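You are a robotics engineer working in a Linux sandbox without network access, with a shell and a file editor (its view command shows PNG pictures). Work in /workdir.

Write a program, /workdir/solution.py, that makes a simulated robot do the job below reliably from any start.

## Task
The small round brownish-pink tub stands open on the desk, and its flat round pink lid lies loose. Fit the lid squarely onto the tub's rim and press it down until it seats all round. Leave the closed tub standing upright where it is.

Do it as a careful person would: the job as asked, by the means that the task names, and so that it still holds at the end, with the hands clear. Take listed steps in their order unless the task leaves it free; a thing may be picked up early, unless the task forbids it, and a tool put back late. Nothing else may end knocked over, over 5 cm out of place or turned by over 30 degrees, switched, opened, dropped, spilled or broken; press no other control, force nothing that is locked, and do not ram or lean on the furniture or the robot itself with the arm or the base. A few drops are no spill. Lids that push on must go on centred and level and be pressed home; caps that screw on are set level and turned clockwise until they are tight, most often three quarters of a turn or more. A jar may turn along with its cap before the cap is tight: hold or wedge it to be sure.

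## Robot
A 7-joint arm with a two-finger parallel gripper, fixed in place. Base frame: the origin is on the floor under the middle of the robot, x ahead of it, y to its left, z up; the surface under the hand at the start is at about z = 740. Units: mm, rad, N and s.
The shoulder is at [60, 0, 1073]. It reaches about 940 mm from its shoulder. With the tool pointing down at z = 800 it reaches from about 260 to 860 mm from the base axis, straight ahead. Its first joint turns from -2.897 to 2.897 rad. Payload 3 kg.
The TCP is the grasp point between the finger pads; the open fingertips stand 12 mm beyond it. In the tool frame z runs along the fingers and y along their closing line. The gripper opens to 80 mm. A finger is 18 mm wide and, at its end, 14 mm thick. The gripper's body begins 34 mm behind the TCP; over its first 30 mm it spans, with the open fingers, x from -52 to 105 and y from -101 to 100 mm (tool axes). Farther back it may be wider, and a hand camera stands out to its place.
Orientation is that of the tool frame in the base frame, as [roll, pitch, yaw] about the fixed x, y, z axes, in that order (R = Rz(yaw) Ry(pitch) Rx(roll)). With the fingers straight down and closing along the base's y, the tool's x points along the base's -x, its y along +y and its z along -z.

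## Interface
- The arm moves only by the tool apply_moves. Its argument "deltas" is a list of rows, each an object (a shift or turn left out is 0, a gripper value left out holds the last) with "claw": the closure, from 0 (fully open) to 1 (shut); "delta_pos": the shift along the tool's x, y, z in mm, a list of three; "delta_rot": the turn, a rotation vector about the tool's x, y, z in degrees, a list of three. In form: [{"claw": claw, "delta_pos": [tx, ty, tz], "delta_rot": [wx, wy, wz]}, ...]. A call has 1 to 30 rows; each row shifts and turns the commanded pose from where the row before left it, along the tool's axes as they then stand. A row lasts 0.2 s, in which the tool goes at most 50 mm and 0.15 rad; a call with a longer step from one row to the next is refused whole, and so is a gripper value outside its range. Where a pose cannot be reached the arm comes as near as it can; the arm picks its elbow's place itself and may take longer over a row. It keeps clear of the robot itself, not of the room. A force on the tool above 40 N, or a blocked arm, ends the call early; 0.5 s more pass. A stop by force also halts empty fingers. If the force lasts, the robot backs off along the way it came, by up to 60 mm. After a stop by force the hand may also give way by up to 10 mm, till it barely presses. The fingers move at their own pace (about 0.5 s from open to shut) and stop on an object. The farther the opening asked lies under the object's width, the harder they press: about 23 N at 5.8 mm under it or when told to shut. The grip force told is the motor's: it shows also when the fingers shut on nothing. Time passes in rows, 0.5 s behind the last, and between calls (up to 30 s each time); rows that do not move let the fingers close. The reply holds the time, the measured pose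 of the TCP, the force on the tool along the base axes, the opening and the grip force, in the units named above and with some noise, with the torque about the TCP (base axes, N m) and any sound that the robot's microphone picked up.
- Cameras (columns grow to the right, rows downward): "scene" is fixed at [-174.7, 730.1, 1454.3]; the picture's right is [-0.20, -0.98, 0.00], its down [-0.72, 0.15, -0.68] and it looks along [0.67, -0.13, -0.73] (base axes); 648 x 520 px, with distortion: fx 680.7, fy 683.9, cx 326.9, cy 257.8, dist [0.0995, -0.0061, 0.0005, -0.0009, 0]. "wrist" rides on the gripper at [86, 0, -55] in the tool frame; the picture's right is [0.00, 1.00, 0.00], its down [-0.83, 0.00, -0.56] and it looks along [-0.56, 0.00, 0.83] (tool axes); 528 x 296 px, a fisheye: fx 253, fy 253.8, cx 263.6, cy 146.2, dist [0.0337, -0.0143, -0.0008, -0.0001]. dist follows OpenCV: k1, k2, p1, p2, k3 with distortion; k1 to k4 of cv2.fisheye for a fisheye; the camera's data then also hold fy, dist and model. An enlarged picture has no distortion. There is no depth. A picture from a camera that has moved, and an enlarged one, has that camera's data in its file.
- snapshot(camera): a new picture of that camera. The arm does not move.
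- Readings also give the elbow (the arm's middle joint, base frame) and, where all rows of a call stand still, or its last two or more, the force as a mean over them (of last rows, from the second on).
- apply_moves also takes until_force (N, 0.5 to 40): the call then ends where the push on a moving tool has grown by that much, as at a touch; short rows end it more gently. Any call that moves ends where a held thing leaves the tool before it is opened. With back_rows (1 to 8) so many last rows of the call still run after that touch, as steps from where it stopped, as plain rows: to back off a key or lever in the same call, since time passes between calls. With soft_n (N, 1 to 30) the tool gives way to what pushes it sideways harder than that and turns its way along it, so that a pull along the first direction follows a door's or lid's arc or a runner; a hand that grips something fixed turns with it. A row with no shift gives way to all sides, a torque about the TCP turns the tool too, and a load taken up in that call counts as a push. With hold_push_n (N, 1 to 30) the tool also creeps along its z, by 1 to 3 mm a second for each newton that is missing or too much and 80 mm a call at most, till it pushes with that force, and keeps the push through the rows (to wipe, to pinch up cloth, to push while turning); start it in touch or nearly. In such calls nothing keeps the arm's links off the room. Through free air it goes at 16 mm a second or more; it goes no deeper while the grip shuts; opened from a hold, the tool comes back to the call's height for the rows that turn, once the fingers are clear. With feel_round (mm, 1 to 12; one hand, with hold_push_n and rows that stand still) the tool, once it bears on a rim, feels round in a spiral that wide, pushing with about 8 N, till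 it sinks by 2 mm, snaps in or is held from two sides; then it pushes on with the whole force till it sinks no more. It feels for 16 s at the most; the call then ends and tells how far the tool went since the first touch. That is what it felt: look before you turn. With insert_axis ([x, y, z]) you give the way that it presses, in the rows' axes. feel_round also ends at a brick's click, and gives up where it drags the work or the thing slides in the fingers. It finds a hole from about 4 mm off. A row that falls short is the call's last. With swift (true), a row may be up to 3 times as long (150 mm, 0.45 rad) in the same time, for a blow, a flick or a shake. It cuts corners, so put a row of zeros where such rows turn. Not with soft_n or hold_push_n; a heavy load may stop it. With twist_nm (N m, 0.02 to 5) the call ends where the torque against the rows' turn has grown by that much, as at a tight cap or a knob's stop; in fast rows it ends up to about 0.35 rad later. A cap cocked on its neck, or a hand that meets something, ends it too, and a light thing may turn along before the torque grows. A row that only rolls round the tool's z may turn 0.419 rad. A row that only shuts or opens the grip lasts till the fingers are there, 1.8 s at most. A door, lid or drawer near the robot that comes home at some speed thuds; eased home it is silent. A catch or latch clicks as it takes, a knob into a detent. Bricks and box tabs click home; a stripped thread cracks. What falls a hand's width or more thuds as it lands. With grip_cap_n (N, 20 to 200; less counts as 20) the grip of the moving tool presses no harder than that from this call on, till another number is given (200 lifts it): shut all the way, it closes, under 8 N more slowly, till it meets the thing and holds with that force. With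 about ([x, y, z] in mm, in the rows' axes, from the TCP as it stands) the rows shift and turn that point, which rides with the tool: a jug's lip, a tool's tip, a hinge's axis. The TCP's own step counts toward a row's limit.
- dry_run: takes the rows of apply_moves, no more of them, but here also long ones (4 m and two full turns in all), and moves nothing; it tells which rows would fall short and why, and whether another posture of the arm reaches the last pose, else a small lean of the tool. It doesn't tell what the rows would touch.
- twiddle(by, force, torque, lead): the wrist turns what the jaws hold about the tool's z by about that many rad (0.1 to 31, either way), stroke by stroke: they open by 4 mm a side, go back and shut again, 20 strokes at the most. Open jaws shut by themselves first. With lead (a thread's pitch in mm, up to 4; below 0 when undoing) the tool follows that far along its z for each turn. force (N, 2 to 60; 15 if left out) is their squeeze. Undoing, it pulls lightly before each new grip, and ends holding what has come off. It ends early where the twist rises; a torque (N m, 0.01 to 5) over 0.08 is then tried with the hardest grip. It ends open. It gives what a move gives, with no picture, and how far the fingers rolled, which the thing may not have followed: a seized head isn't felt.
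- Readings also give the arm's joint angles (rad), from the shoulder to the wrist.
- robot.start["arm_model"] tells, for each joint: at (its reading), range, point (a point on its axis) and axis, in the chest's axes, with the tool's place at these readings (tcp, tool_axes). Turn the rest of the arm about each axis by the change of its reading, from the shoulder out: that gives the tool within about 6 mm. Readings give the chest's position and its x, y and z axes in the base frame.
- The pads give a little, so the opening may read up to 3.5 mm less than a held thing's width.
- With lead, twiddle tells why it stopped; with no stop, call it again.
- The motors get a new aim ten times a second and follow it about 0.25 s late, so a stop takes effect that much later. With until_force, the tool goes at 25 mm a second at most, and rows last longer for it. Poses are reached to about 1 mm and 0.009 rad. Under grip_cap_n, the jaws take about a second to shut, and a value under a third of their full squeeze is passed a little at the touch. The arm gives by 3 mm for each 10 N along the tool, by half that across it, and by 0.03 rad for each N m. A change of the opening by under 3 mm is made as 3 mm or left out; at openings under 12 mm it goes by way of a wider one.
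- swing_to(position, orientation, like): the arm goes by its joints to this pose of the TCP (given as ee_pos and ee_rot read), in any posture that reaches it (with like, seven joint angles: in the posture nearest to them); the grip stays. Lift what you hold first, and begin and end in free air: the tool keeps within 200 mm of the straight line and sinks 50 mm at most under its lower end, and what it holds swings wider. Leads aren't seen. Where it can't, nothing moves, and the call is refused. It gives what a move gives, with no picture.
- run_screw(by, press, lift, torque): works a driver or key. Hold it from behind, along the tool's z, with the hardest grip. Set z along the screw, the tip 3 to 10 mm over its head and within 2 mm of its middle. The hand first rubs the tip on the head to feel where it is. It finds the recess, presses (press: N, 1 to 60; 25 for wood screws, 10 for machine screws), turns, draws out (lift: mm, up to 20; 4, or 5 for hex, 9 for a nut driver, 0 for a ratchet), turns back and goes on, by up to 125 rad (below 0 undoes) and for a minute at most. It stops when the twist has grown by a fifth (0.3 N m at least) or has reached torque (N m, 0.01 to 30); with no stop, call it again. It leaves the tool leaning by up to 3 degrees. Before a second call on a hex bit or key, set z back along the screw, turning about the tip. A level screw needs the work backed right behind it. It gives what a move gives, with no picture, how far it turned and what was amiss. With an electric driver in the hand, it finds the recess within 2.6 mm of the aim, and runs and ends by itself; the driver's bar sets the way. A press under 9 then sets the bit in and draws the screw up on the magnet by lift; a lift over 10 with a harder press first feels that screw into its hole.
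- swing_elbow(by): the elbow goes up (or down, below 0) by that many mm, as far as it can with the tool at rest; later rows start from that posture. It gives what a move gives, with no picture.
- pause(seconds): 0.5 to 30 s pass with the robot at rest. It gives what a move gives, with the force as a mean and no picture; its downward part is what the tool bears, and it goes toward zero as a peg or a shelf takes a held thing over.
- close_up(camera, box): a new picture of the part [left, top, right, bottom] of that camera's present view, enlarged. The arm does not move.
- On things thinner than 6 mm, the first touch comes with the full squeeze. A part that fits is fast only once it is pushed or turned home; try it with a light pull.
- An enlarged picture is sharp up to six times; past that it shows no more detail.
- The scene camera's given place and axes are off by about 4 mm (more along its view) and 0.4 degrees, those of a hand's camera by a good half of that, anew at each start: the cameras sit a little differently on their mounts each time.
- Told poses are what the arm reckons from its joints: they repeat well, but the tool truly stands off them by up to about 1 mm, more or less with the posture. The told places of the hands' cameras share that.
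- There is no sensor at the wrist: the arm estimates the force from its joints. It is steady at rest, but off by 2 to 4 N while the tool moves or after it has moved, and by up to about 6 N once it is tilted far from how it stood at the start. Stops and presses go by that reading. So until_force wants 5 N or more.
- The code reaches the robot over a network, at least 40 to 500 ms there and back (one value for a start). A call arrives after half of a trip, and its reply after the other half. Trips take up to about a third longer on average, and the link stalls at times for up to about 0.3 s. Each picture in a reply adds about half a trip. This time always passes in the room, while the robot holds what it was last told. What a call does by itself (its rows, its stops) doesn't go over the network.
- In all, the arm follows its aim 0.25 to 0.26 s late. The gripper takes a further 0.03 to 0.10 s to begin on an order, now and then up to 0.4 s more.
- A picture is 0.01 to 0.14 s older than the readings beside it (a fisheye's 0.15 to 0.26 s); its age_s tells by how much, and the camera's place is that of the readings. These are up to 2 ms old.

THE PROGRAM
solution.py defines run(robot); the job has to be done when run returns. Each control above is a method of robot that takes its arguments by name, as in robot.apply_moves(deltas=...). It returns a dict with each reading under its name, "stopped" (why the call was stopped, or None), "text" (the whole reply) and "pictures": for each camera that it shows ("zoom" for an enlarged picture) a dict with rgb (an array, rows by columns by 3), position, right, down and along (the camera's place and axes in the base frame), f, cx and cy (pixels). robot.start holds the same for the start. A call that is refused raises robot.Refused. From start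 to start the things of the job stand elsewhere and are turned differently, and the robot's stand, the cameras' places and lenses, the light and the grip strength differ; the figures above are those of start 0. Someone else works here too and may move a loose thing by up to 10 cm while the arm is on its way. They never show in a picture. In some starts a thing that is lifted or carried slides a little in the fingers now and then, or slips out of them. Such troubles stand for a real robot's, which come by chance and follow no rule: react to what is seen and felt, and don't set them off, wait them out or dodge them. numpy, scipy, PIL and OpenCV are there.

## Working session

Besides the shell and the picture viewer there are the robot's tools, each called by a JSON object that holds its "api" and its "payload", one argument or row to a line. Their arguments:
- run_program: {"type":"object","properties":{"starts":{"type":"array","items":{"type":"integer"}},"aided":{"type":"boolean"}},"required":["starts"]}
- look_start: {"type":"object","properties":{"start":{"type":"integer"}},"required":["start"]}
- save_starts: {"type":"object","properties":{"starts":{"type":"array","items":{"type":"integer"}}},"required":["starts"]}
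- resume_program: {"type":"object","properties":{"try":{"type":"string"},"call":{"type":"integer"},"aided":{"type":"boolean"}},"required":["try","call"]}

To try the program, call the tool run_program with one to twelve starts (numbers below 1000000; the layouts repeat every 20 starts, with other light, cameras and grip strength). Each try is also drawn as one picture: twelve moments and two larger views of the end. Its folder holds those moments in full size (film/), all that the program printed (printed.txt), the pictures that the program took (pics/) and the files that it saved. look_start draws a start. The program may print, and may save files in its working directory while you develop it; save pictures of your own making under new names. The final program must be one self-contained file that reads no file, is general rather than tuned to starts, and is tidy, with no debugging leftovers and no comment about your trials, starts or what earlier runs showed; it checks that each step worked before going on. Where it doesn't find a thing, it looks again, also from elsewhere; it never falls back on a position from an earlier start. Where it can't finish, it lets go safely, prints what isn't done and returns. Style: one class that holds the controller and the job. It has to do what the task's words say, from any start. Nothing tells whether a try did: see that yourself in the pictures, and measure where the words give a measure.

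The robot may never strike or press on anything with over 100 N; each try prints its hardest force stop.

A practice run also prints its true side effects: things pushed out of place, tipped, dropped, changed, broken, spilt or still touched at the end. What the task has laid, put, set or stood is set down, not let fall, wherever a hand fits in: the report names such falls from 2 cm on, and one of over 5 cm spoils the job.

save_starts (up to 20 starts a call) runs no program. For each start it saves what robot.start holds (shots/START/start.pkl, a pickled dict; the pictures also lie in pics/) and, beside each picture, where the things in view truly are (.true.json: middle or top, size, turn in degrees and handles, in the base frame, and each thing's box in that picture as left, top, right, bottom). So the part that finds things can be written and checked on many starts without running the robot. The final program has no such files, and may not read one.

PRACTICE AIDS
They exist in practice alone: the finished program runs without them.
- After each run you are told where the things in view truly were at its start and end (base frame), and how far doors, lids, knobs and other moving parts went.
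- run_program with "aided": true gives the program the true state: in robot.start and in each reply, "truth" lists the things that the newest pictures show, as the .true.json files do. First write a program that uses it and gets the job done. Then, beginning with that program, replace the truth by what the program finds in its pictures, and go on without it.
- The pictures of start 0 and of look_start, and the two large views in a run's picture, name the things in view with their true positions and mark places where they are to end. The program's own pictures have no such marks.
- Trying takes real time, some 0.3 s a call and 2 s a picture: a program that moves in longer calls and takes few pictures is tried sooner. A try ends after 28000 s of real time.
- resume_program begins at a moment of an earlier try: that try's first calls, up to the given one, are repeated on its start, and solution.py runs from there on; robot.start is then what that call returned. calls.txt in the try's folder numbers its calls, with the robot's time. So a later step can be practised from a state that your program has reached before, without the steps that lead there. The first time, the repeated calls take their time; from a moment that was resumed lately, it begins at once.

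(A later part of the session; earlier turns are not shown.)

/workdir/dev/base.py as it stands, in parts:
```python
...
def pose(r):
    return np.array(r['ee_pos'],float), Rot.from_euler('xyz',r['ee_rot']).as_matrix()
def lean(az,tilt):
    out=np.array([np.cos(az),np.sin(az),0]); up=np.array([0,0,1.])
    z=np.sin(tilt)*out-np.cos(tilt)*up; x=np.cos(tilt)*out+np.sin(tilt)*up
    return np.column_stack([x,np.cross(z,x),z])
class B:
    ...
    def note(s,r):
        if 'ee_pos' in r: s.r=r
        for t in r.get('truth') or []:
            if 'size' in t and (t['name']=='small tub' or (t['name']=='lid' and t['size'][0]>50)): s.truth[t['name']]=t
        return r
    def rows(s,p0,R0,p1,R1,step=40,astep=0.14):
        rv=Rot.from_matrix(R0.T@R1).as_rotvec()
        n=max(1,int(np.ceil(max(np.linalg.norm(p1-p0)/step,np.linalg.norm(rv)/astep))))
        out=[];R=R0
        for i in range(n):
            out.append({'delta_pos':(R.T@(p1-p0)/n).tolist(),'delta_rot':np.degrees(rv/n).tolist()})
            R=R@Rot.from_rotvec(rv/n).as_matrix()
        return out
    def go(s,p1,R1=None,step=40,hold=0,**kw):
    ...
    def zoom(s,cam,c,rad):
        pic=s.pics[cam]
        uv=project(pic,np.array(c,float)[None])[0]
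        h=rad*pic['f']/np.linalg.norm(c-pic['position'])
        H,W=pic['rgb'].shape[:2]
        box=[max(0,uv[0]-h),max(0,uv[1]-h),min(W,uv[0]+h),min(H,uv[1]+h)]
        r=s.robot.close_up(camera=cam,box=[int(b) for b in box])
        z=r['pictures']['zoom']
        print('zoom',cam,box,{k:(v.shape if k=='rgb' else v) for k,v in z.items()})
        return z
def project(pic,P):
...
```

View /workdir/tmp.png

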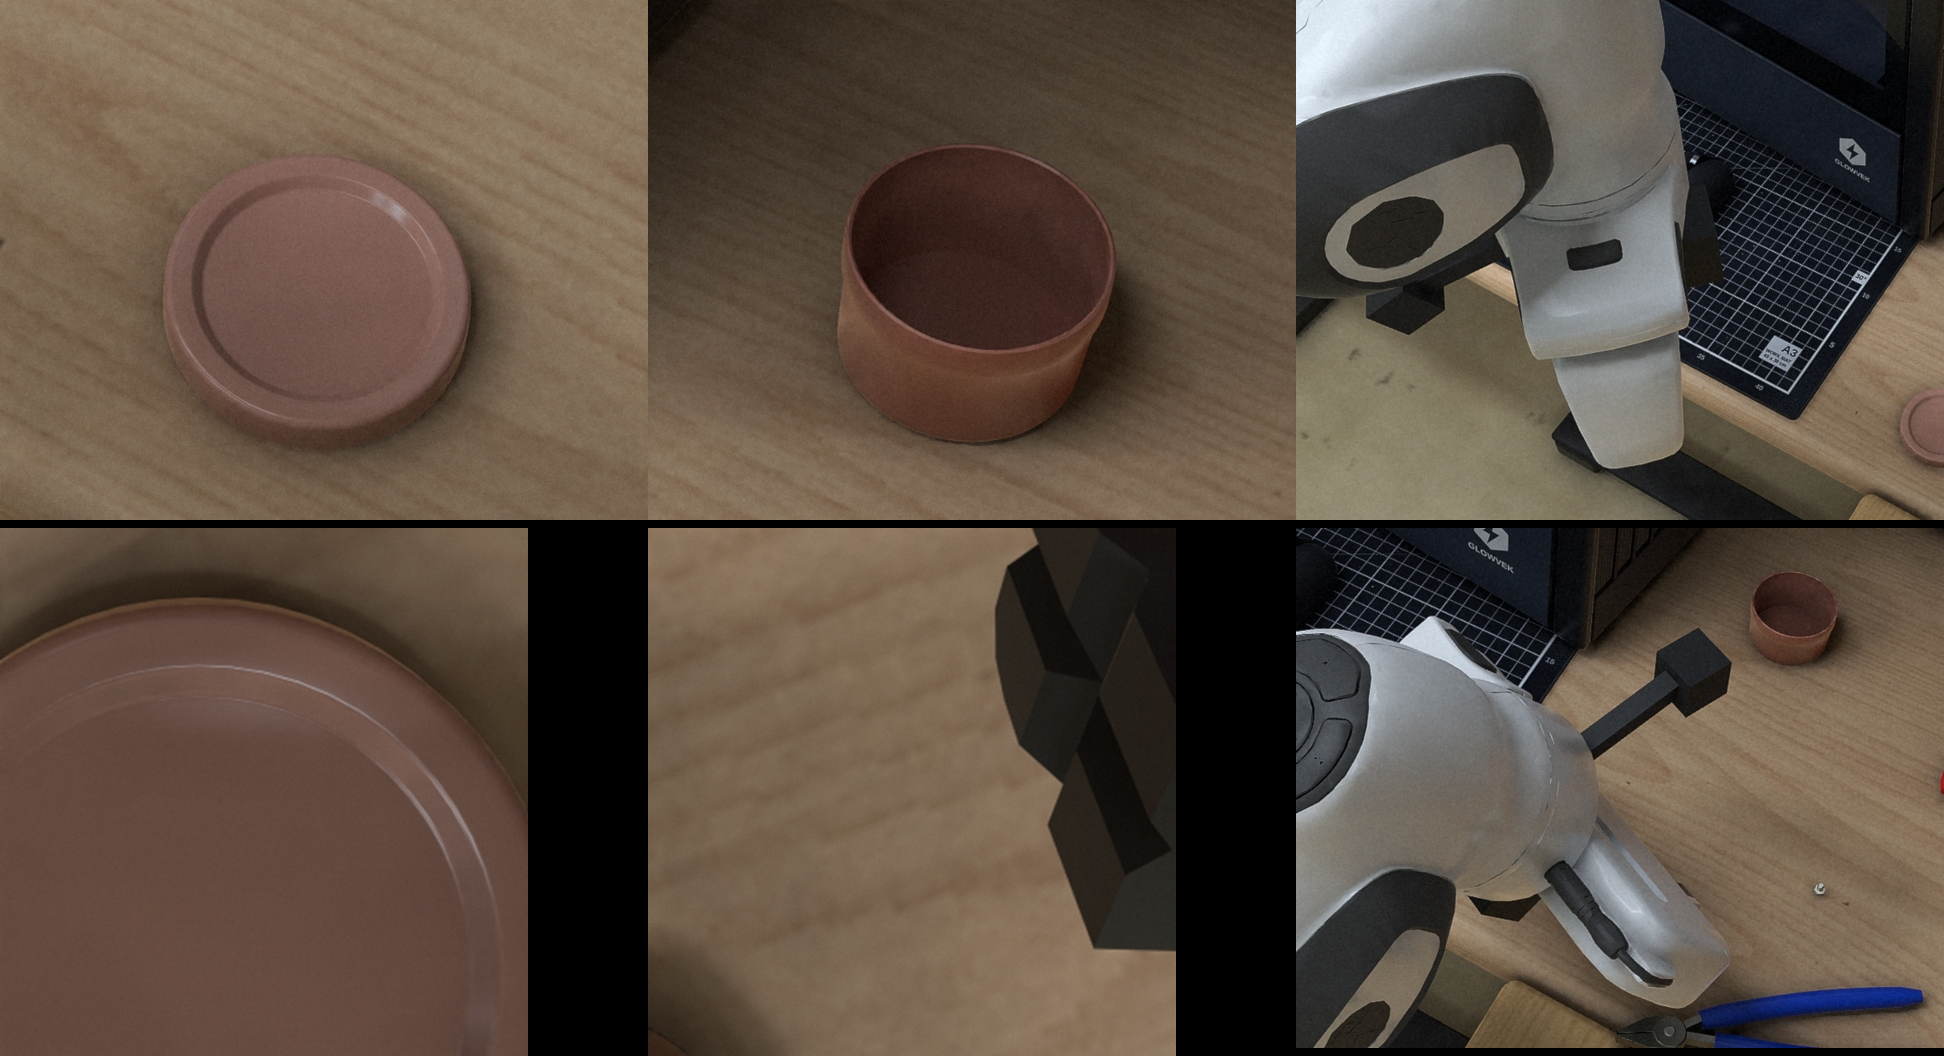

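```bash
cd /workdir
cat > dev/room.py <<'EOF'
import pickle, json, numpy as np
def truth(s):
    t=json.load(open(f'/workdir/shots/{s}/pics/000_scene.true.json'))['things']
    return {x['name']:x for x in t if not (x['name']=='lid' and x['size'][0]<50)}
def frame(s):
    """(R, t): base = R @ ref + t"""
    s%=20; t=truth(s)
    if 'lid' in t: c=np.array(t['lid']['centre'][:2]); a=np.radians(t['lid']['yaw'])
    elif 'wireless mouse' in t: c=np.array(t['wireless mouse']['centre'][:2])+[269,-65]; a=0
    else: c=np.array([290.,660.]); a=0
    R=np.array([[np.cos(a),-np.sin(a)],[np.sin(a),np.cos(a)]])
    return R, c-R@np.array([290.,610.])
def lid(s):
    R,t=frame(s); return R@np.array([290.,610.])+t
def tub(s): return np.array(truth(s%20)['small tub']['centre'][:2])
def start(s): return pickle.load(open(f'/workdir/shots/{s}/start.pkl','rb'))
EOF
cat > dev/top.py <<'EOF'
import sys; sys.path.insert(0,'/workdir/dev')
from base import *; import room
from PIL import Image
tiles=[]
for s,cam in [(4,'scene'),(13,'scene'),(2,'scene'),(8,'scene'),(11,'scene'),(7,'wrist')]:
    pic=room.start(s)['pictures'][cam]; R,t=room.frame(s)
    X,Y=np.meshgrid(np.arange(80,720),np.arange(1050,520,-1))
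    P=np.stack([X,Y],-1)@R.T+t; P=np.concatenate([P,np.full(X.shape+(1,),740.)],-1)
    uv=project(pic,P.reshape(-1,3)).reshape(X.shape+(2,)).astype(np.float32)
    im=cv2.remap(pic['rgb'],uv[...,0],uv[...,1],cv2.INTER_LINEAR)
    im=(255*(im/255.)**0.6).astype(np.uint8)
    a=np.radians(-8); Q=np.array([[np.cos(a),-np.sin(a)],[np.sin(a),np.cos(a)]])
    c=np.array([[1,1],[1,-1],[-1,-1],[-1,1]])*[182.5,106.5]@Q.T+[40,867]
    cv2.polylines(im,[np.round(np.c_[c[:,0]-80,1050-c[:,1]]).astype(np.int32)],True,(0,255,0),1)
    for x in range(100,720,100):
        for y in range(600,1050,100): cv2.circle(im,(x-80,1050-y),2,(0,255,255),-1)
    tiles.append(im)
Image.fromarray(np.vstack([np.hstack(tiles[:3]),np.hstack(tiles[3:])])).save('/workdir/tmp.png')
EOF
python3 dev/top.py
```

```text
(no output)
```

View /workdir/tmp.png

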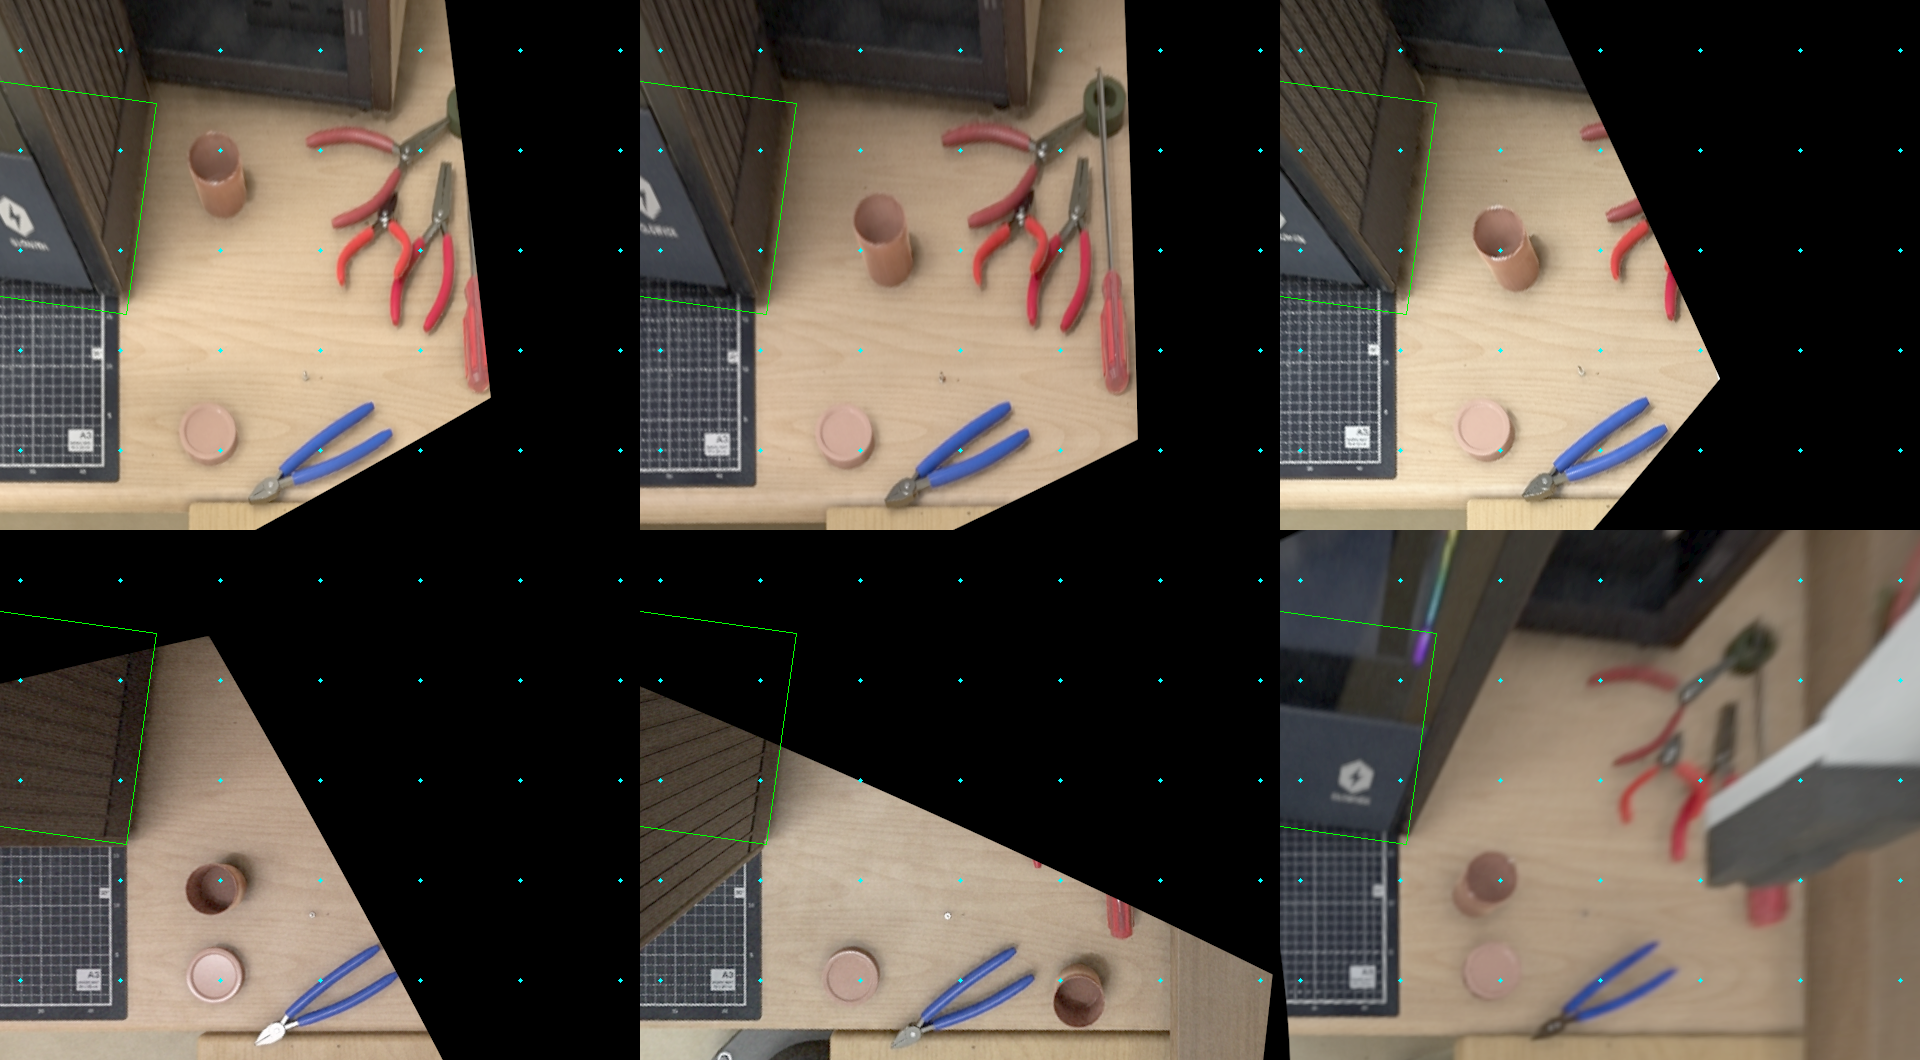

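```bash
cd /workdir; cat > dev/overlay.py <<'EOF'
import sys; sys.path.insert(0,'/workdir/dev')
from base import *; import room, json
from PIL import Image
import itertools
def box(c,h,R=np.eye(3)):
    return np.array(list(itertools.product([-1,1],repeat=3)))*h@R.T+c
def edges(v): return [(v[i],v[j]) for i in range(8) for j in range(i) if bin(i^j).count('1')==1]
a=np.radians(-34); Rc=Rot.from_rotvec([0,a,0]).as_matrix()
hand=box([0,0,-80],[1,101,46]); hand[:,0]*=np.where(hand[:,2]>-50,19,31)
parts=[hand,box(np.array([86,0,-55])-Rc@[0,0,8],[12,12,11],Rc),box([-40,0,-70],[12,20,20])]
def load(p):
    d=json.load(open(p+'.json')); d={k:(np.array(v) if isinstance(v,list) else v) for k,v in d.items()}; d['rgb']=np.array(Image.open(p+'.png').convert('RGB')); return d
def draw(pic,p,R,c,half,size=620):
    uv=project(pic,(p+R@c)[None])[0]; h=half*pic['f']/np.linalg.norm(p-pic['position']); k=size/(2*h)
    M=np.array([[k,0,-k*(uv[0]-h)],[0,k,-k*(uv[1]-h)]])
    im=cv2.warpAffine((255*(pic['rgb']/255.)**0.6).astype(np.uint8),M,(size,size),flags=cv2.INTER_CUBIC)
    for v in parts:
        for e in edges(v):
            q=project(pic,np.array(e)@R.T+p)@M[:,:2].T+M[:,2]
            cv2.line(im,tuple(q[0].astype(int).tolist()),tuple(q[1].astype(int).tolist()),(0,255,0),1)
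    return im
T=[]
for s in (4,2,3,1,8):
    d=room.start(s); p,R=pose(d); T.append(draw(d['pictures']['scene'],p,R,np.array([15,0,-70]),125))
az=np.arctan2(226,647)
T.append(draw(load('/workdir/runs/002_start16/pics/009_zoom'),np.array([707,226,805.]),lean(az,np.radians(35)),np.array([15,0,-70]),125))
Image.fromarray(np.vstack([np.hstack(T[:3]),np.hstack(T[3:])])).save('/workdir/tmp.png')
EOF
python3 dev/overlay.py
```

```text
(no output)
```

View /workdir/tmp.png

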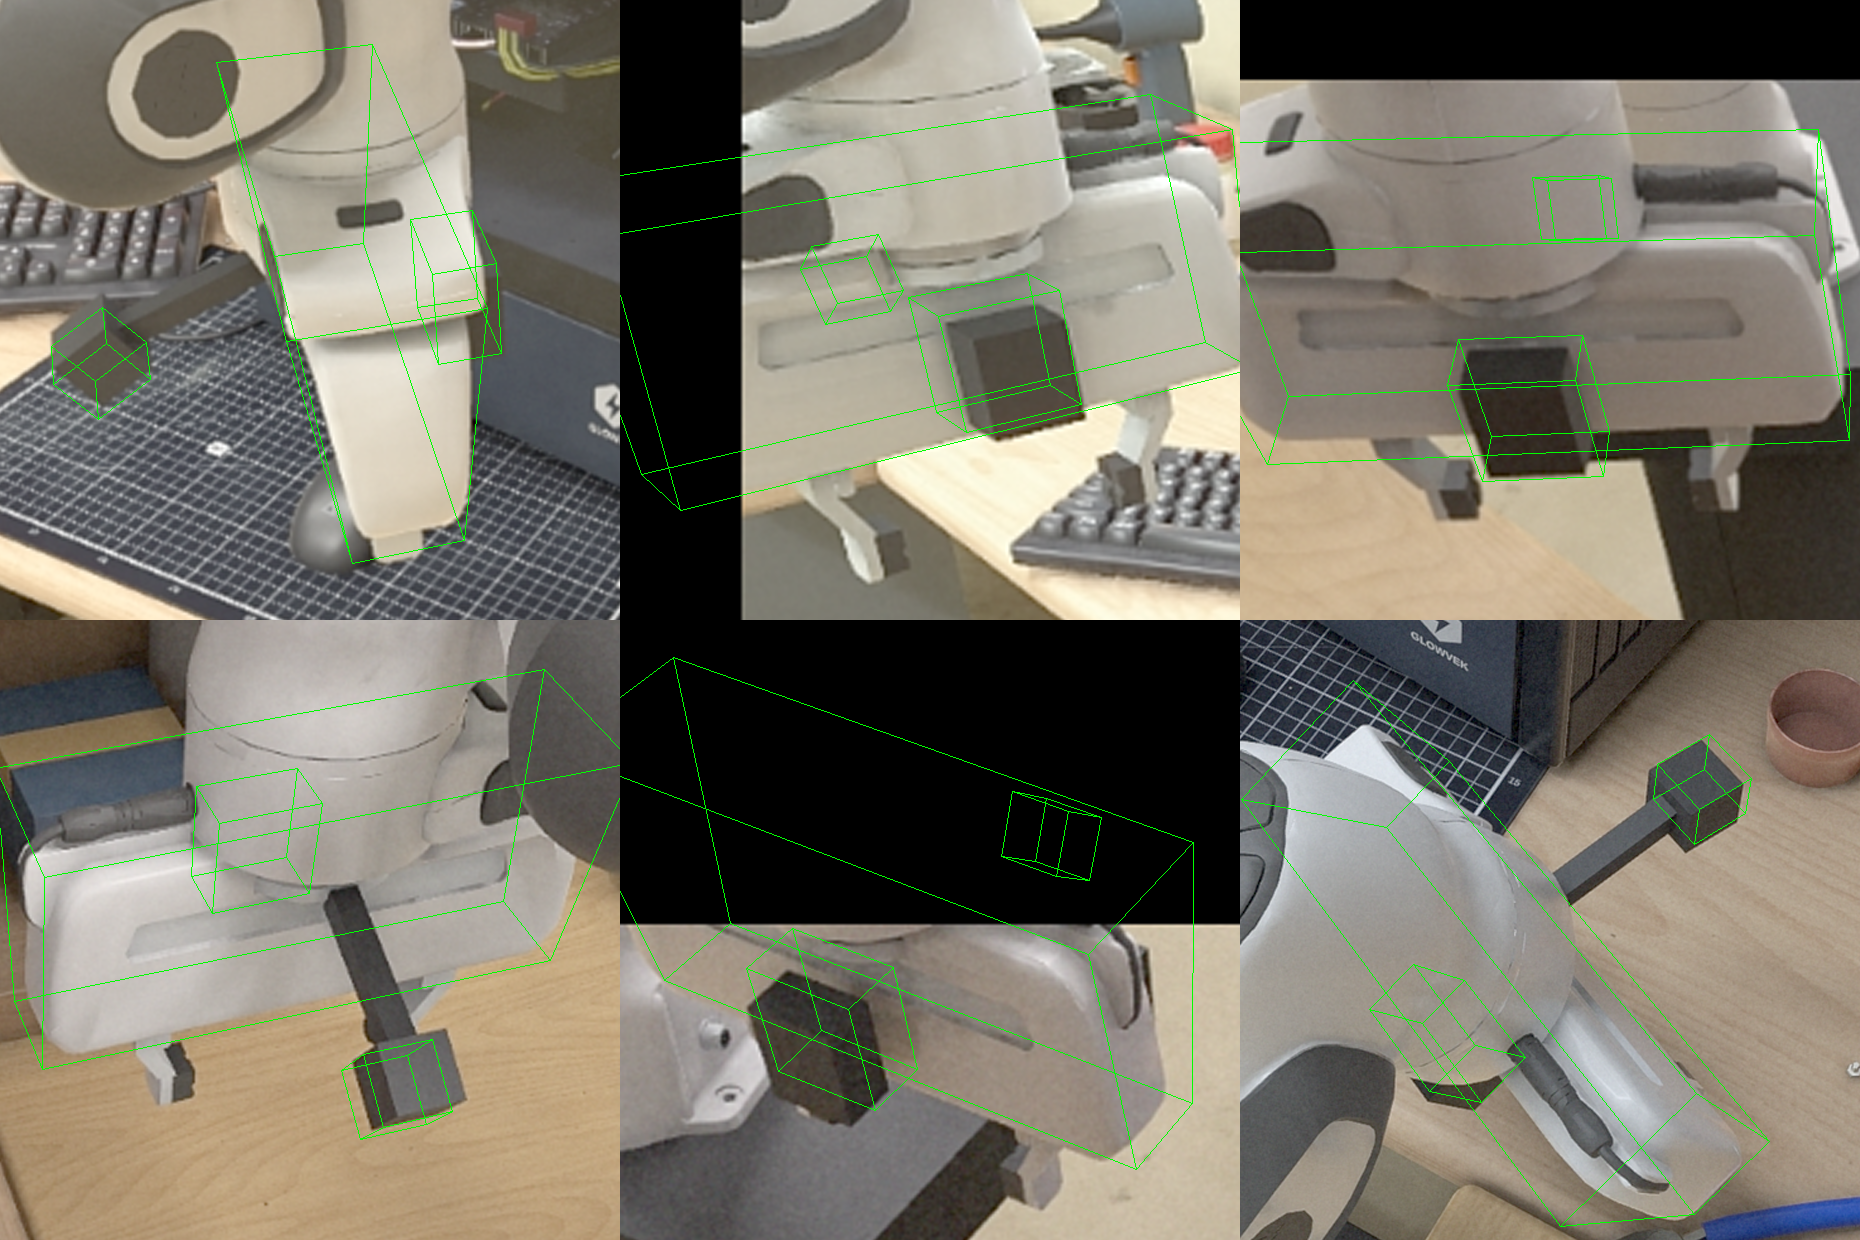

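```bash
cd /workdir
cat > dev/feas.py <<'EOF'
import sys; sys.path.insert(0,'/workdir/dev')
from base import *; import room, itertools
from PIL import Image
def hand_points():
    P=[]
    for z,hx,hy in [(-34,16,94),(-40,19,100),(-60,22,101),(-80,26,101),(-100,30,99),(-120,20,98)]:
        for y in np.linspace(-hy,hy,21):
            for x in np.linspace(-hx,hx,5): P.append([x,y,z])
    Rc=Rot.from_rotvec([0,np.radians(-34),0]).as_matrix()
    for v in itertools.product([-13,0,13],repeat=3): P.append(np.array([88,0,-60])+Rc@v)
    for v in itertools.product([-52,-30],[-16,16],[-47,-85]): P.append(v)
    for z in range(-290,-100,20):
        for a in np.linspace(0,6.28,16): P.append([46*np.cos(a),46*np.sin(a),z])
    for v in itertools.product([-30,30],[-88],[-110,-135]): P.append(v)
    for v in itertools.product([-9,9],[-54,54],[12,-10]): P.append(v)
    return np.array(P,float)
HP=hand_points()
def boxd(p,c,h,a):
    Q=np.array([[np.cos(a),-np.sin(a)],[np.sin(a),np.cos(a)]]); q=np.abs((p-c)@Q)-h
    return np.linalg.norm(np.maximum(q,0),axis=-1)+np.minimum(q.max(-1),0)
def clear(s,P):
    R,t=room.frame(s); p=(P[...,:2]-t)@R
    return np.minimum.reduce([boxd(p,[40.6,871],[182.5,102.5],np.radians(-8)),boxd(p,[290,1060],[200,100],np.radians(-7)),boxd(p,[810,900],[200,570],0)])
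def reach(p,R):
    z=R[:,2]; w=p-207*z-[60,0,1073]; al=w@z
    return 719.4-np.hypot(np.sqrt(w@w-al*al)-88,al)
if __name__=='__main__':
    tiles=[]
    for s in range(20):
        tub=room.tub(s); az=np.arctan2(tub[1],tub[0]-60); best={}
        img=np.zeros((23,72,3),np.uint8)
        for i,th in enumerate(range(-30,85,5)):
            for j,dp in enumerate(range(-180,180,5)):
                R=lean(az+np.radians(dp),np.radians(th)); p=np.r_[tub,764+12*np.cos(np.radians(th))+9*abs(np.sin(np.radians(th)))]-R@[0,0,5]*[1,1,0]
                rm=reach(p,R); c=clear(s,HP@R.T+p).min()
                img[22-i,j]=[200*(c<5),0,200*(rm<5)] if min(c,rm)<5 else [0,min(255,80+5*min(c,rm)),0]
                if 29<dp<61: img[22-i,j]//=2
                for name,ok in (('out',0<=th<=40 and not 29<dp<61),('outany',0<=th<=45),('in',-25<=th<0 and not 29<dp<61),('vert',th==0 and not 29<dp<61)):
                    if ok and min(rm,c)>best.get(name,(-99,))[0]: best[name]=(round(min(rm,c)),dp,th)
        print(s,best)
        im=cv2.resize(img,None,fx=5,fy=6,interpolation=cv2.INTER_NEAREST); cv2.line(im,(182,0),(182,138),(255,255,255)); cv2.line(im,(0,99),(360,99),(255,255,255)); cv2.putText(im,str(s),(3,15),0,.6,(255,255,255),2)
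        tiles.append(np.pad(im,((2,2),(2,2),(0,0))))
    Image.fromarray(np.vstack([np.hstack(tiles[i:i+4]) for i in range(0,20,4)])).save('/workdir/tmp.png')
EOF
python3 dev/feas.py
```

```text
0 {'in': (11, -180, -25), 'out': (32, 5, 40), 'outany': (35, 5, 45), 'vert': (-61, -180, 0)}
1 {'in': (74, -140, -25), 'out': (63, 25, 40), 'outany': (90, 45, 45), 'vert': (19, 175, 0)}
2 {'in': (32, -130, -25), 'out': (23, 65, 40), 'outany': (51, 50, 45), 'vert': (-14, 175, 0)}
3 {'in': (38, -110, -25), 'out': (34, 65, 40), 'outany': (37, 70, 45), 'vert': (20, -100, 0)}
4 {'in': (23, -115, -25), 'out': (33, 65, 40), 'outany': (37, 65, 45), 'vert': (-1, -45, 0)}
5 {'in': (62, -125, -25), 'out': (62, 65, 40), 'outany': (66, 60, 45), 'vert': (26, 130, 0)}
6 {'in': (39, -140, -25), 'out': (31, 25, 30), 'outany': (47, 50, 45), 'vert': (-16, 175, 0)}
7 {'in': (64, -110, -25), 'out': (53, 25, 40), 'outany': (57, 65, 45), 'vert': (40, -150, 0)}
8 {'in': (60, -145, -25), 'out': (53, 25, 30), 'outany': (69, 45, 45), 'vert': (1, 175, 0)}
9 {'in': (75, -135, -25), 'out': (64, 65, 40), 'outany': (85, 50, 45), 'vert': (29, -175, 0)}
10 {'in': (85, -115, -25), 'out': (73, 65, 40), 'outany': (82, 55, 45), 'vert': (61, -125, 0)}
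11 {'in': (70, 125, -25), 'out': (55, -55, 40), 'outany': (63, -55, 45), 'vert': (43, 125, 0)}
12 {'in': (45, -135, -25), 'out': (33, 65, 40), 'outany': (49, 50, 45), 'vert': (-3, -160, 0)}
13 {'in': (22, -155, -25), 'out': (24, 25, 40), 'outany': (38, 40, 45), 'vert': (-41, -180, 0)}
14 {'in': (75, -125, -25), 'out': (64, 25, 40), 'outany': (71, 65, 45), 'vert': (36, -160, 0)}
15 {'in': (38, -180, -25), 'out': (56, 15, 40), 'outany': (60, 20, 45), 'vert': (-33, -180, 0)}
16 {'in': (-14, -155, -25), 'out': (-10, 25, 40), 'outany': (1, 40, 45), 'vert': (-79, -180, 0)}
17 {'in': (52, -145, -25), 'out': (49, 25, 40), 'outany': (71, 40, 45), 'vert': (-7, 175, 0)}
18 {'in': (37, -145, -25), 'out': (28, -10, 25), 'outany': (30, -10, 45), 'vert': (3, 175, 0)}
19 {'in': (79, -130, -25), 'out': (74, 65, 40), 'outany': (84, 60, 45), 'vert': (38, 135, 0)}
```

View /workdir/tmp.png

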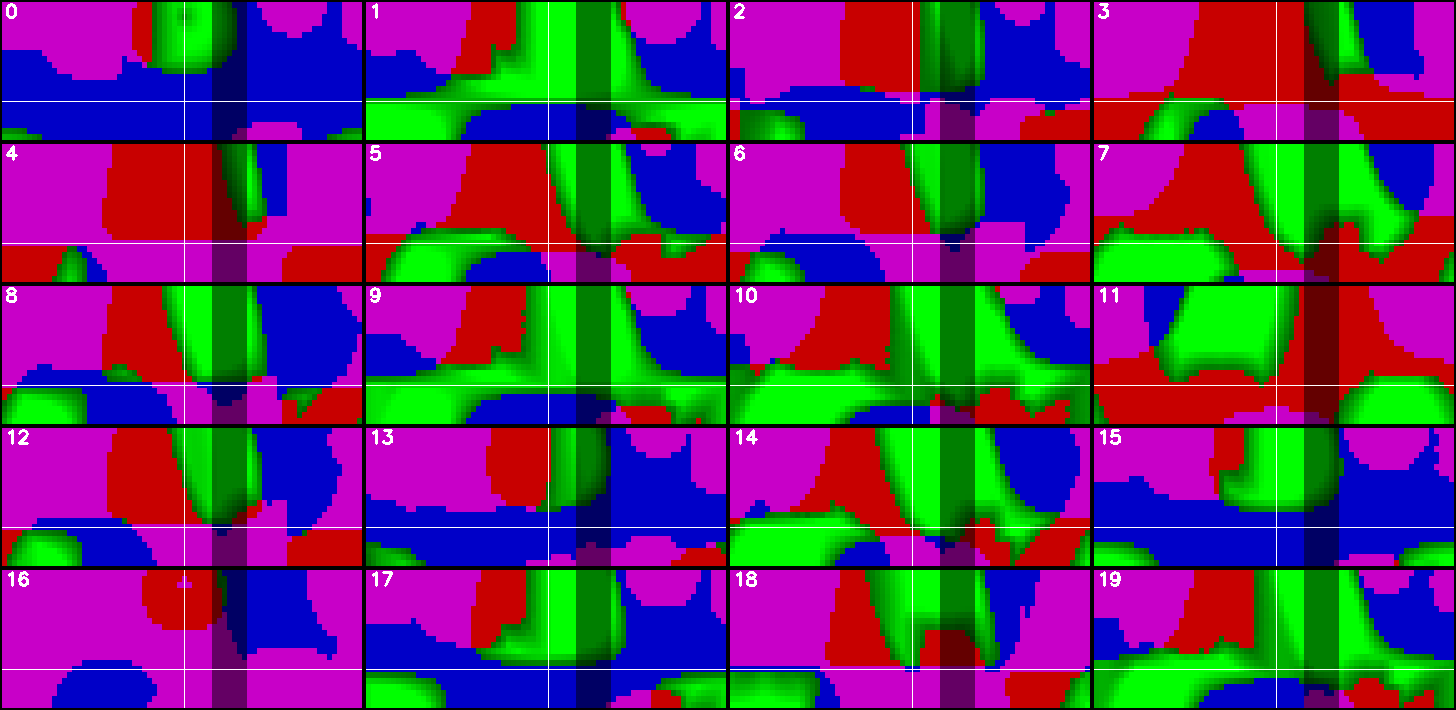

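```bash
cd /workdir
cat > dev/ik.py <<'EOF'
import sys; sys.path.insert(0,'/workdir/dev')
from base import *; import room, feas
class Arm:
    def __init__(s,st):
        m=st['arm_model']; s.q0=np.array(m['at']); s.lim=np.array(m['range']); c=np.array(st['chest position'])
        s.pt=np.array(m['point'])+c; s.ax=np.array(m['axis']); s.ax/=np.linalg.norm(s.ax,axis=1)[:,None]
        s.tcp=np.array(m['tcp'])+c; s.R=Rot.from_matrix(np.array(m['tool_axes']).T).as_matrix()
    def fk(s,q):
        R=np.eye(3); t=np.zeros(3); P=[];A=[]
        for i in range(7):
            P.append(R@s.pt[i]+t); A.append(R@s.ax[i])
            Q=cv2.Rodrigues(s.ax[i]*(q[i]-s.q0[i]))[0]; t=t+R@(s.pt[i]-Q@s.pt[i]); R=R@Q
        p=R@s.tcp+t; A=np.array(A)
        return p,R@s.R,np.vstack([np.cross(A,p-np.array(P)).T,200*A.T])
    def ik(s,p1,R1,q,q3=0):
        q=q.copy()
        for i in range(80):
            p,R,J=s.fk(q); e=np.r_[p1-p,200*cv2.Rodrigues(R1@R.T)[0].ravel(),100*(q3-q[2])]
            J=np.vstack([J,100*np.eye(7)[2]])
            d=J.T@np.linalg.solve(J@J.T+25*np.eye(7),e); q+=d*min(1,.3/np.abs(d).max())
            if np.abs(e).max()<.05: break
        return q,np.abs(e).max()
if __name__=='__main__':
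    np.set_printoptions(precision=2,suppress=True,linewidth=150)
    for s in (4,16,11):
        a=Arm(room.start(s)); tub=room.tub(s); az=np.arctan2(tub[1],tub[0]-60)
        for th in (45,):
          for dp in (-55,0,20,40,55,70):
            for q3 in (-.5,0,.5):
                R=lean(az+np.radians(dp),np.radians(th)); p=np.r_[tub,779]
                q,e=a.ik(p,R,np.array([az,.8,0,1.6,0,0,-3.1]),q3)
                if e<1: print(s,th,dp,q,round(e,1))
        p=np.r_[room.lid(s),755]; az=np.arctan2(p[1],p[0]-60)
        for dp in (-30,0,30): print('lid',dp,a.ik(p,lean(az+np.radians(dp),np.radians(45)),np.array([az,.8,0,1.6,0,0,-3.1])))
EOF
python3 dev/ik.py
```

```text
4 45 -55 [ 0.86  1.19 -0.5   1.23 -0.54  0.55 -1.47] 0.0
4 45 -55 [ 0.54  1.12  0.    1.18 -1.12  0.75 -1.27] 0.0
4 45 -55 [ 0.24  1.19  0.5   1.16 -1.57  0.98 -1.22] 0.0
4 45 0 [ 0.9   1.21 -0.5   1.25  1.81  0.16 -4.44] 0.0
4 45 0 [ 0.45  1.1  -0.    1.48 -0.   -0.22 -3.14] 0.0
4 45 0 [ 0.    1.21  0.5   1.25 -1.81  0.16 -1.84] 0.0
4 45 20 [ 0.84  1.15 -0.5   1.31  1.85  0.46 -4.82] 0.0
4 45 20 [ 0.51  1.07 -0.    1.29  1.51  0.21 -4.86] 0.0
4 45 20 [ 0.01  1.19  0.5   1.45 -0.37 -0.09 -3.5 ] 0.3
4 45 40 [ 0.75  1.14 -0.5   1.28  1.7   0.76 -4.99] 0.0
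4 45 40 [ 0.42  1.07 -0.    1.28  1.3   0.51 -4.97] 0.0
4 45 40 [ 0.08  1.14  0.5   1.35  0.68  0.28 -4.73] 0.0
4 45 55 [ 0.66  1.19 -0.5   1.16  1.57  0.98 -5.07] 0.0
4 45 55 [ 0.37  1.12 -0.    1.18  1.12  0.75 -5.02] 0.0
4 45 55 [ 0.04  1.19  0.5   1.23  0.54  0.55 -4.81] 0.0
4 45 70 [ 0.57  1.3  -0.5   0.92  1.43  1.2  -5.11] 0.0
4 45 70 [ 0.32  1.24 -0.    0.95  0.95  1.01 -5.05] 0.0
4 45 70 [ 0.06  1.29  0.5   0.99  0.4   0.87 -4.89] 0.0
lid -30 (array([ 0.36,  0.63,  0.  ,  2.12, -2.23,  0.48, -0.45]), np.float64(0.028477496572236305))
lid 0 (array([ 0.34,  0.83, -0.  ,  2.33, -0.  , -0.8 , -3.14]), np.float64(0.00012066086162576539))
lid 30 (array([ 0.31,  0.63, -0.  ,  2.12,  2.23,  0.48, -5.84]), np.float64(0.00010305651525630488))
16 45 0 [ 0.69  1.5  -0.5   0.76  1.04  0.23 -3.66] 0.0
16 45 0 [ 0.43  1.4  -0.    0.87 -0.    0.09 -3.14] 0.0
16 45 0 [ 0.16  1.5   0.5   0.76 -1.04  0.23 -2.62] 0.0
16 45 20 [ 0.64  1.48 -0.5   0.71  1.42  0.48 -4.29] 0.0
16 45 20 [ 0.44  1.41 -0.    0.76  0.84  0.32 -4.19] 0.0
16 45 20 [ 0.18  1.46  0.5   0.83 -0.09  0.22 -3.77] 0.0
lid -30 (array([ 0.33,  0.83, -0.  ,  1.74, -1.94,  0.39, -0.79]), np.float64(0.0008331076214744826))
lid 0 (array([ 0.34,  0.94,  0.  ,  1.96,  0.  , -0.54, -3.14]), np.float64(0.00018988618184451683))
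lid 30 (array([ 0.34,  0.83, -0.  ,  1.74,  1.94,  0.39, -5.5 ]), np.float64(0.010335611242908271))
11 45 -55 [ 1.46  0.96 -0.5   1.64 -0.85  0.43 -1.18] 0.0
11 45 -55 [ 1.06  0.88  0.    1.59 -1.32  0.68 -1.01] 0.0
11 45 -55 [ 0.68  0.97  0.5   1.58 -1.65  0.95 -0.99] 0.0
11 45 0 [ 1.5   1.   -0.5   1.56  2.33  0.19 -5.02] 0.0
11 45 0 [ 0.98  0.93  0.    1.85  0.   -0.43 -3.14] 0.0
11 45 0 [ 0.46  1.    0.5   1.56 -2.33  0.19 -1.26] 0.0
11 45 20 [ 1.43  0.94 -0.5   1.66  2.1   0.49 -5.14] 0.0
11 45 20 [ 1.02  0.87  0.    1.6   1.99  0.23 -5.36] 0.0
11 45 20 [ 0.47  1.02  0.5   1.84 -0.22 -0.3  -3.63] 0.0
11 45 40 [ 1.35  0.94 -0.5   1.66  1.84  0.76 -5.23] 0.0
11 45 40 [ 0.95  0.86 -0.    1.64  1.57  0.49 -5.28] 0.0
11 45 40 [ 0.55  0.93  0.5   1.67  1.19  0.22 -5.19] 0.0
11 45 55 [ 1.28  0.97 -0.5   1.58  1.65  0.95 -5.3 ] 0.0
11 45 55 [ 0.89  0.88 -0.    1.59  1.32  0.68 -5.27] 0.0
11 45 55 [ 0.49  0.96  0.5   1.64  0.85  0.43 -5.1 ] 0.0
11 45 70 [ 1.21  1.02 -0.5   1.45  1.48  1.14 -5.36] 0.0
11 45 70 [ 0.85  0.94  0.    1.47  1.1   0.89 -5.29] 0.0
11 45 70 [ 0.46  1.02  0.5   1.52  0.6   0.67 -5.1 ] 0.0
lid -30 (array([ 1.29,  0.74, -0.  ,  1.91, -2.09,  0.42, -0.62]), np.float64(0.00012939536770772975))
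lid 0 (array([ 1.28,  0.88, -0.  ,  2.13,  0.  , -0.66, -3.14]), np.float64(0.005206900392863645))
lid 30 (array([ 1.28,  0.74,  0.  ,  1.91,  2.09,  0.42, -5.66]), np.float64(0.0004206874120882276))
```

```bash
cd /workdir
cat > dev/base2.py <<'EOF'
class Arm:
    def __init__(s,st):
        m=st['arm_model']; s.q0=np.array(m['at']); s.lim=np.array(m['range']); c=np.array(st['chest position'])
        s.pt=np.array(m['point'])+c; s.ax=np.array(m['axis']); s.ax/=np.linalg.norm(s.ax,axis=1)[:,None]
        s.tcp=np.array(m['tcp'])+c; s.R=Rot.from_matrix(np.array(m['tool_axes']).T).as_matrix()
    def fk(s,q):
        R=np.eye(3); t=np.zeros(3); P=[];A=[]
        for i in range(7):
            P.append(R@s.pt[i]+t); A.append(R@s.ax[i])
            Q=cv2.Rodrigues(s.ax[i]*(q[i]-s.q0[i]))[0]; t=t+R@(s.pt[i]-Q@s.pt[i]); R=R@Q
        p=R@s.tcp+t; A=np.array(A)
        return p,R@s.R,np.vstack([np.cross(A,p-np.array(P)).T,200*A.T])
    def ik(s,p1,R1,q,q3=0):
        q=q.copy()
        for i in range(80):
            p,R,J=s.fk(q); e=np.r_[p1-p,200*cv2.Rodrigues(R1@R.T)[0].ravel(),100*(q3-q[2])]
            J=np.vstack([J,100*np.eye(7)[2]])
            d=J.T@np.linalg.solve(J@J.T+25*np.eye(7),e); q+=d*min(1,.3/np.abs(d).max())
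            if np.abs(e).max()<.05: break
        return q,np.abs(e).max()
class C(B):
    def __init__(s,robot):
        B.__init__(s,robot)
        if 'arm_model' in robot.start: s.arm=Arm(robot.start)
    def swing(s,q1):
        q0=np.array(s.r['joint angles']); p0,R0=pose(s.r); rows=[]
        for t in np.linspace(0,1,15)[1:]:
            p,R,_=s.arm.fk(q0+t*(q1-q0)); rows+=s.rows(p0,R0,p,R,45,.145); p0,R0=p,R
        for i in range(0,len(rows),30): s.note(s.robot.apply_moves(deltas=rows[i:i+30]))
        print('swing',np.round(q1,2),s.r['joint angles'],s.r['stopped'])
    def look(s,c,rad,cams=('wrist',)):
        for cam in cams:
            r=s.note(s.robot.snapshot(camera=cam)); s.pics={cam:r['pictures'][cam]}
            pic=s.pics[cam]; uv=project(pic,np.array(c,float)[None])[0]
            h=rad*pic['f']/np.linalg.norm(c-pic['position']); H,W=pic['rgb'].shape[:2]
            box=[max(0,uv[0]-h),max(0,uv[1]-h),min(W,uv[0]+h),min(H,uv[1]+h)]
            s.note(s.robot.close_up(camera=cam,box=[int(b) for b in box]))
        print('  truth',[(t['centre'],t['tilt'],t['foot_top_z']) for t in s.truth.values()])
    def claw(s,c,**kw):
        s.note(s.robot.apply_moves(deltas=[{'claw':c}],**kw)); print('claw',c,s.r['grip_width'],s.r['finger_force'],s.r['wrist_force'],s.r['ee_pos'])
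    def extra(s):
        t=[l for l in s.r['text'].split('\n') if not l.startswith(('clock','ee_','wrist_f','torque','grip_w','finger_f','joint','elbow','chest'))]
        if t: print('   ',t)
EOF
cat dev/base.py dev/base2.py > solution.py; cat >> solution.py <<'EOF'
def run(robot):
    b=C(robot)
    lid=np.array(b.truth['lid']['centre']); tub=np.array(b.truth['small tub']['centre'])
    az=np.arctan2(tub[1],tub[0]-60); T=np.radians(45); R=lean(az+np.radians(45),T)
    G=R@[-5.5,0,8.4]; low=(R@[-9,0,12])[2]
    at=lambda c,h: np.array([c[0]-G[0],c[1]-G[1],740+h-low])
    q,e=b.arm.ik(at(lid,80),R,np.array([az,.8,0,1.8,1.5,.6,1.2]))
    b.swing(q); b.go(at(lid,80),R); b.look(lid,45)
    lid=np.array(b.truth['lid']['centre'])
    b.go(at(lid,40),R); b.go(at(lid,5),R,step=15); b.look(lid,45,('wrist','scene'))
    b.go(at(lid,-4),R,step=1,until_force=6); b.extra()
    b.note(robot.pause(seconds=.5)); print(b.r['ee_pos'],b.r['wrist_force'])
    p=pose(b.r)[0]; b.go(np.r_[at(lid,0)[:2],p[2]+.7],R,hold=2)
    b.claw(1); b.look(lid,45,('wrist','scene'))
    b.go(at(lid,45),R,step=15); b.look(lid+[0,0,45],45,('wrist','scene'))
    tub=np.array(b.truth['small tub']['centre'])
    b.go(at(tub-65*np.r_[R[:2,2]/np.sin(T),0],45),R,step=20); b.look(tub+[0,0,15],45)
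    tub=np.array(b.truth['small tub']['centre'])
    b.go(at(tub,45),R,step=20); b.go(at(tub,35),R,step=5,hold=2); b.look(tub+[0,0,15],45,('wrist','scene'))
    for h in np.arange(33,14,-1.5):
        b.go(at(tub,h),R,hold=3); b.extra()
        if b.r['wrist_force'][2]>30 or b.r['stopped']: break
    b.look(tub+[0,0,15],45,('wrist','scene'))
    p=pose(b.r)[0]; b.go(p+[0,0,.5],R,hold=2)
    b.claw(0); b.go(at(tub,70),R,step=15); b.look(tub+[0,0,15],45,('wrist','scene'))
EOF
```

```text
(no output)
```

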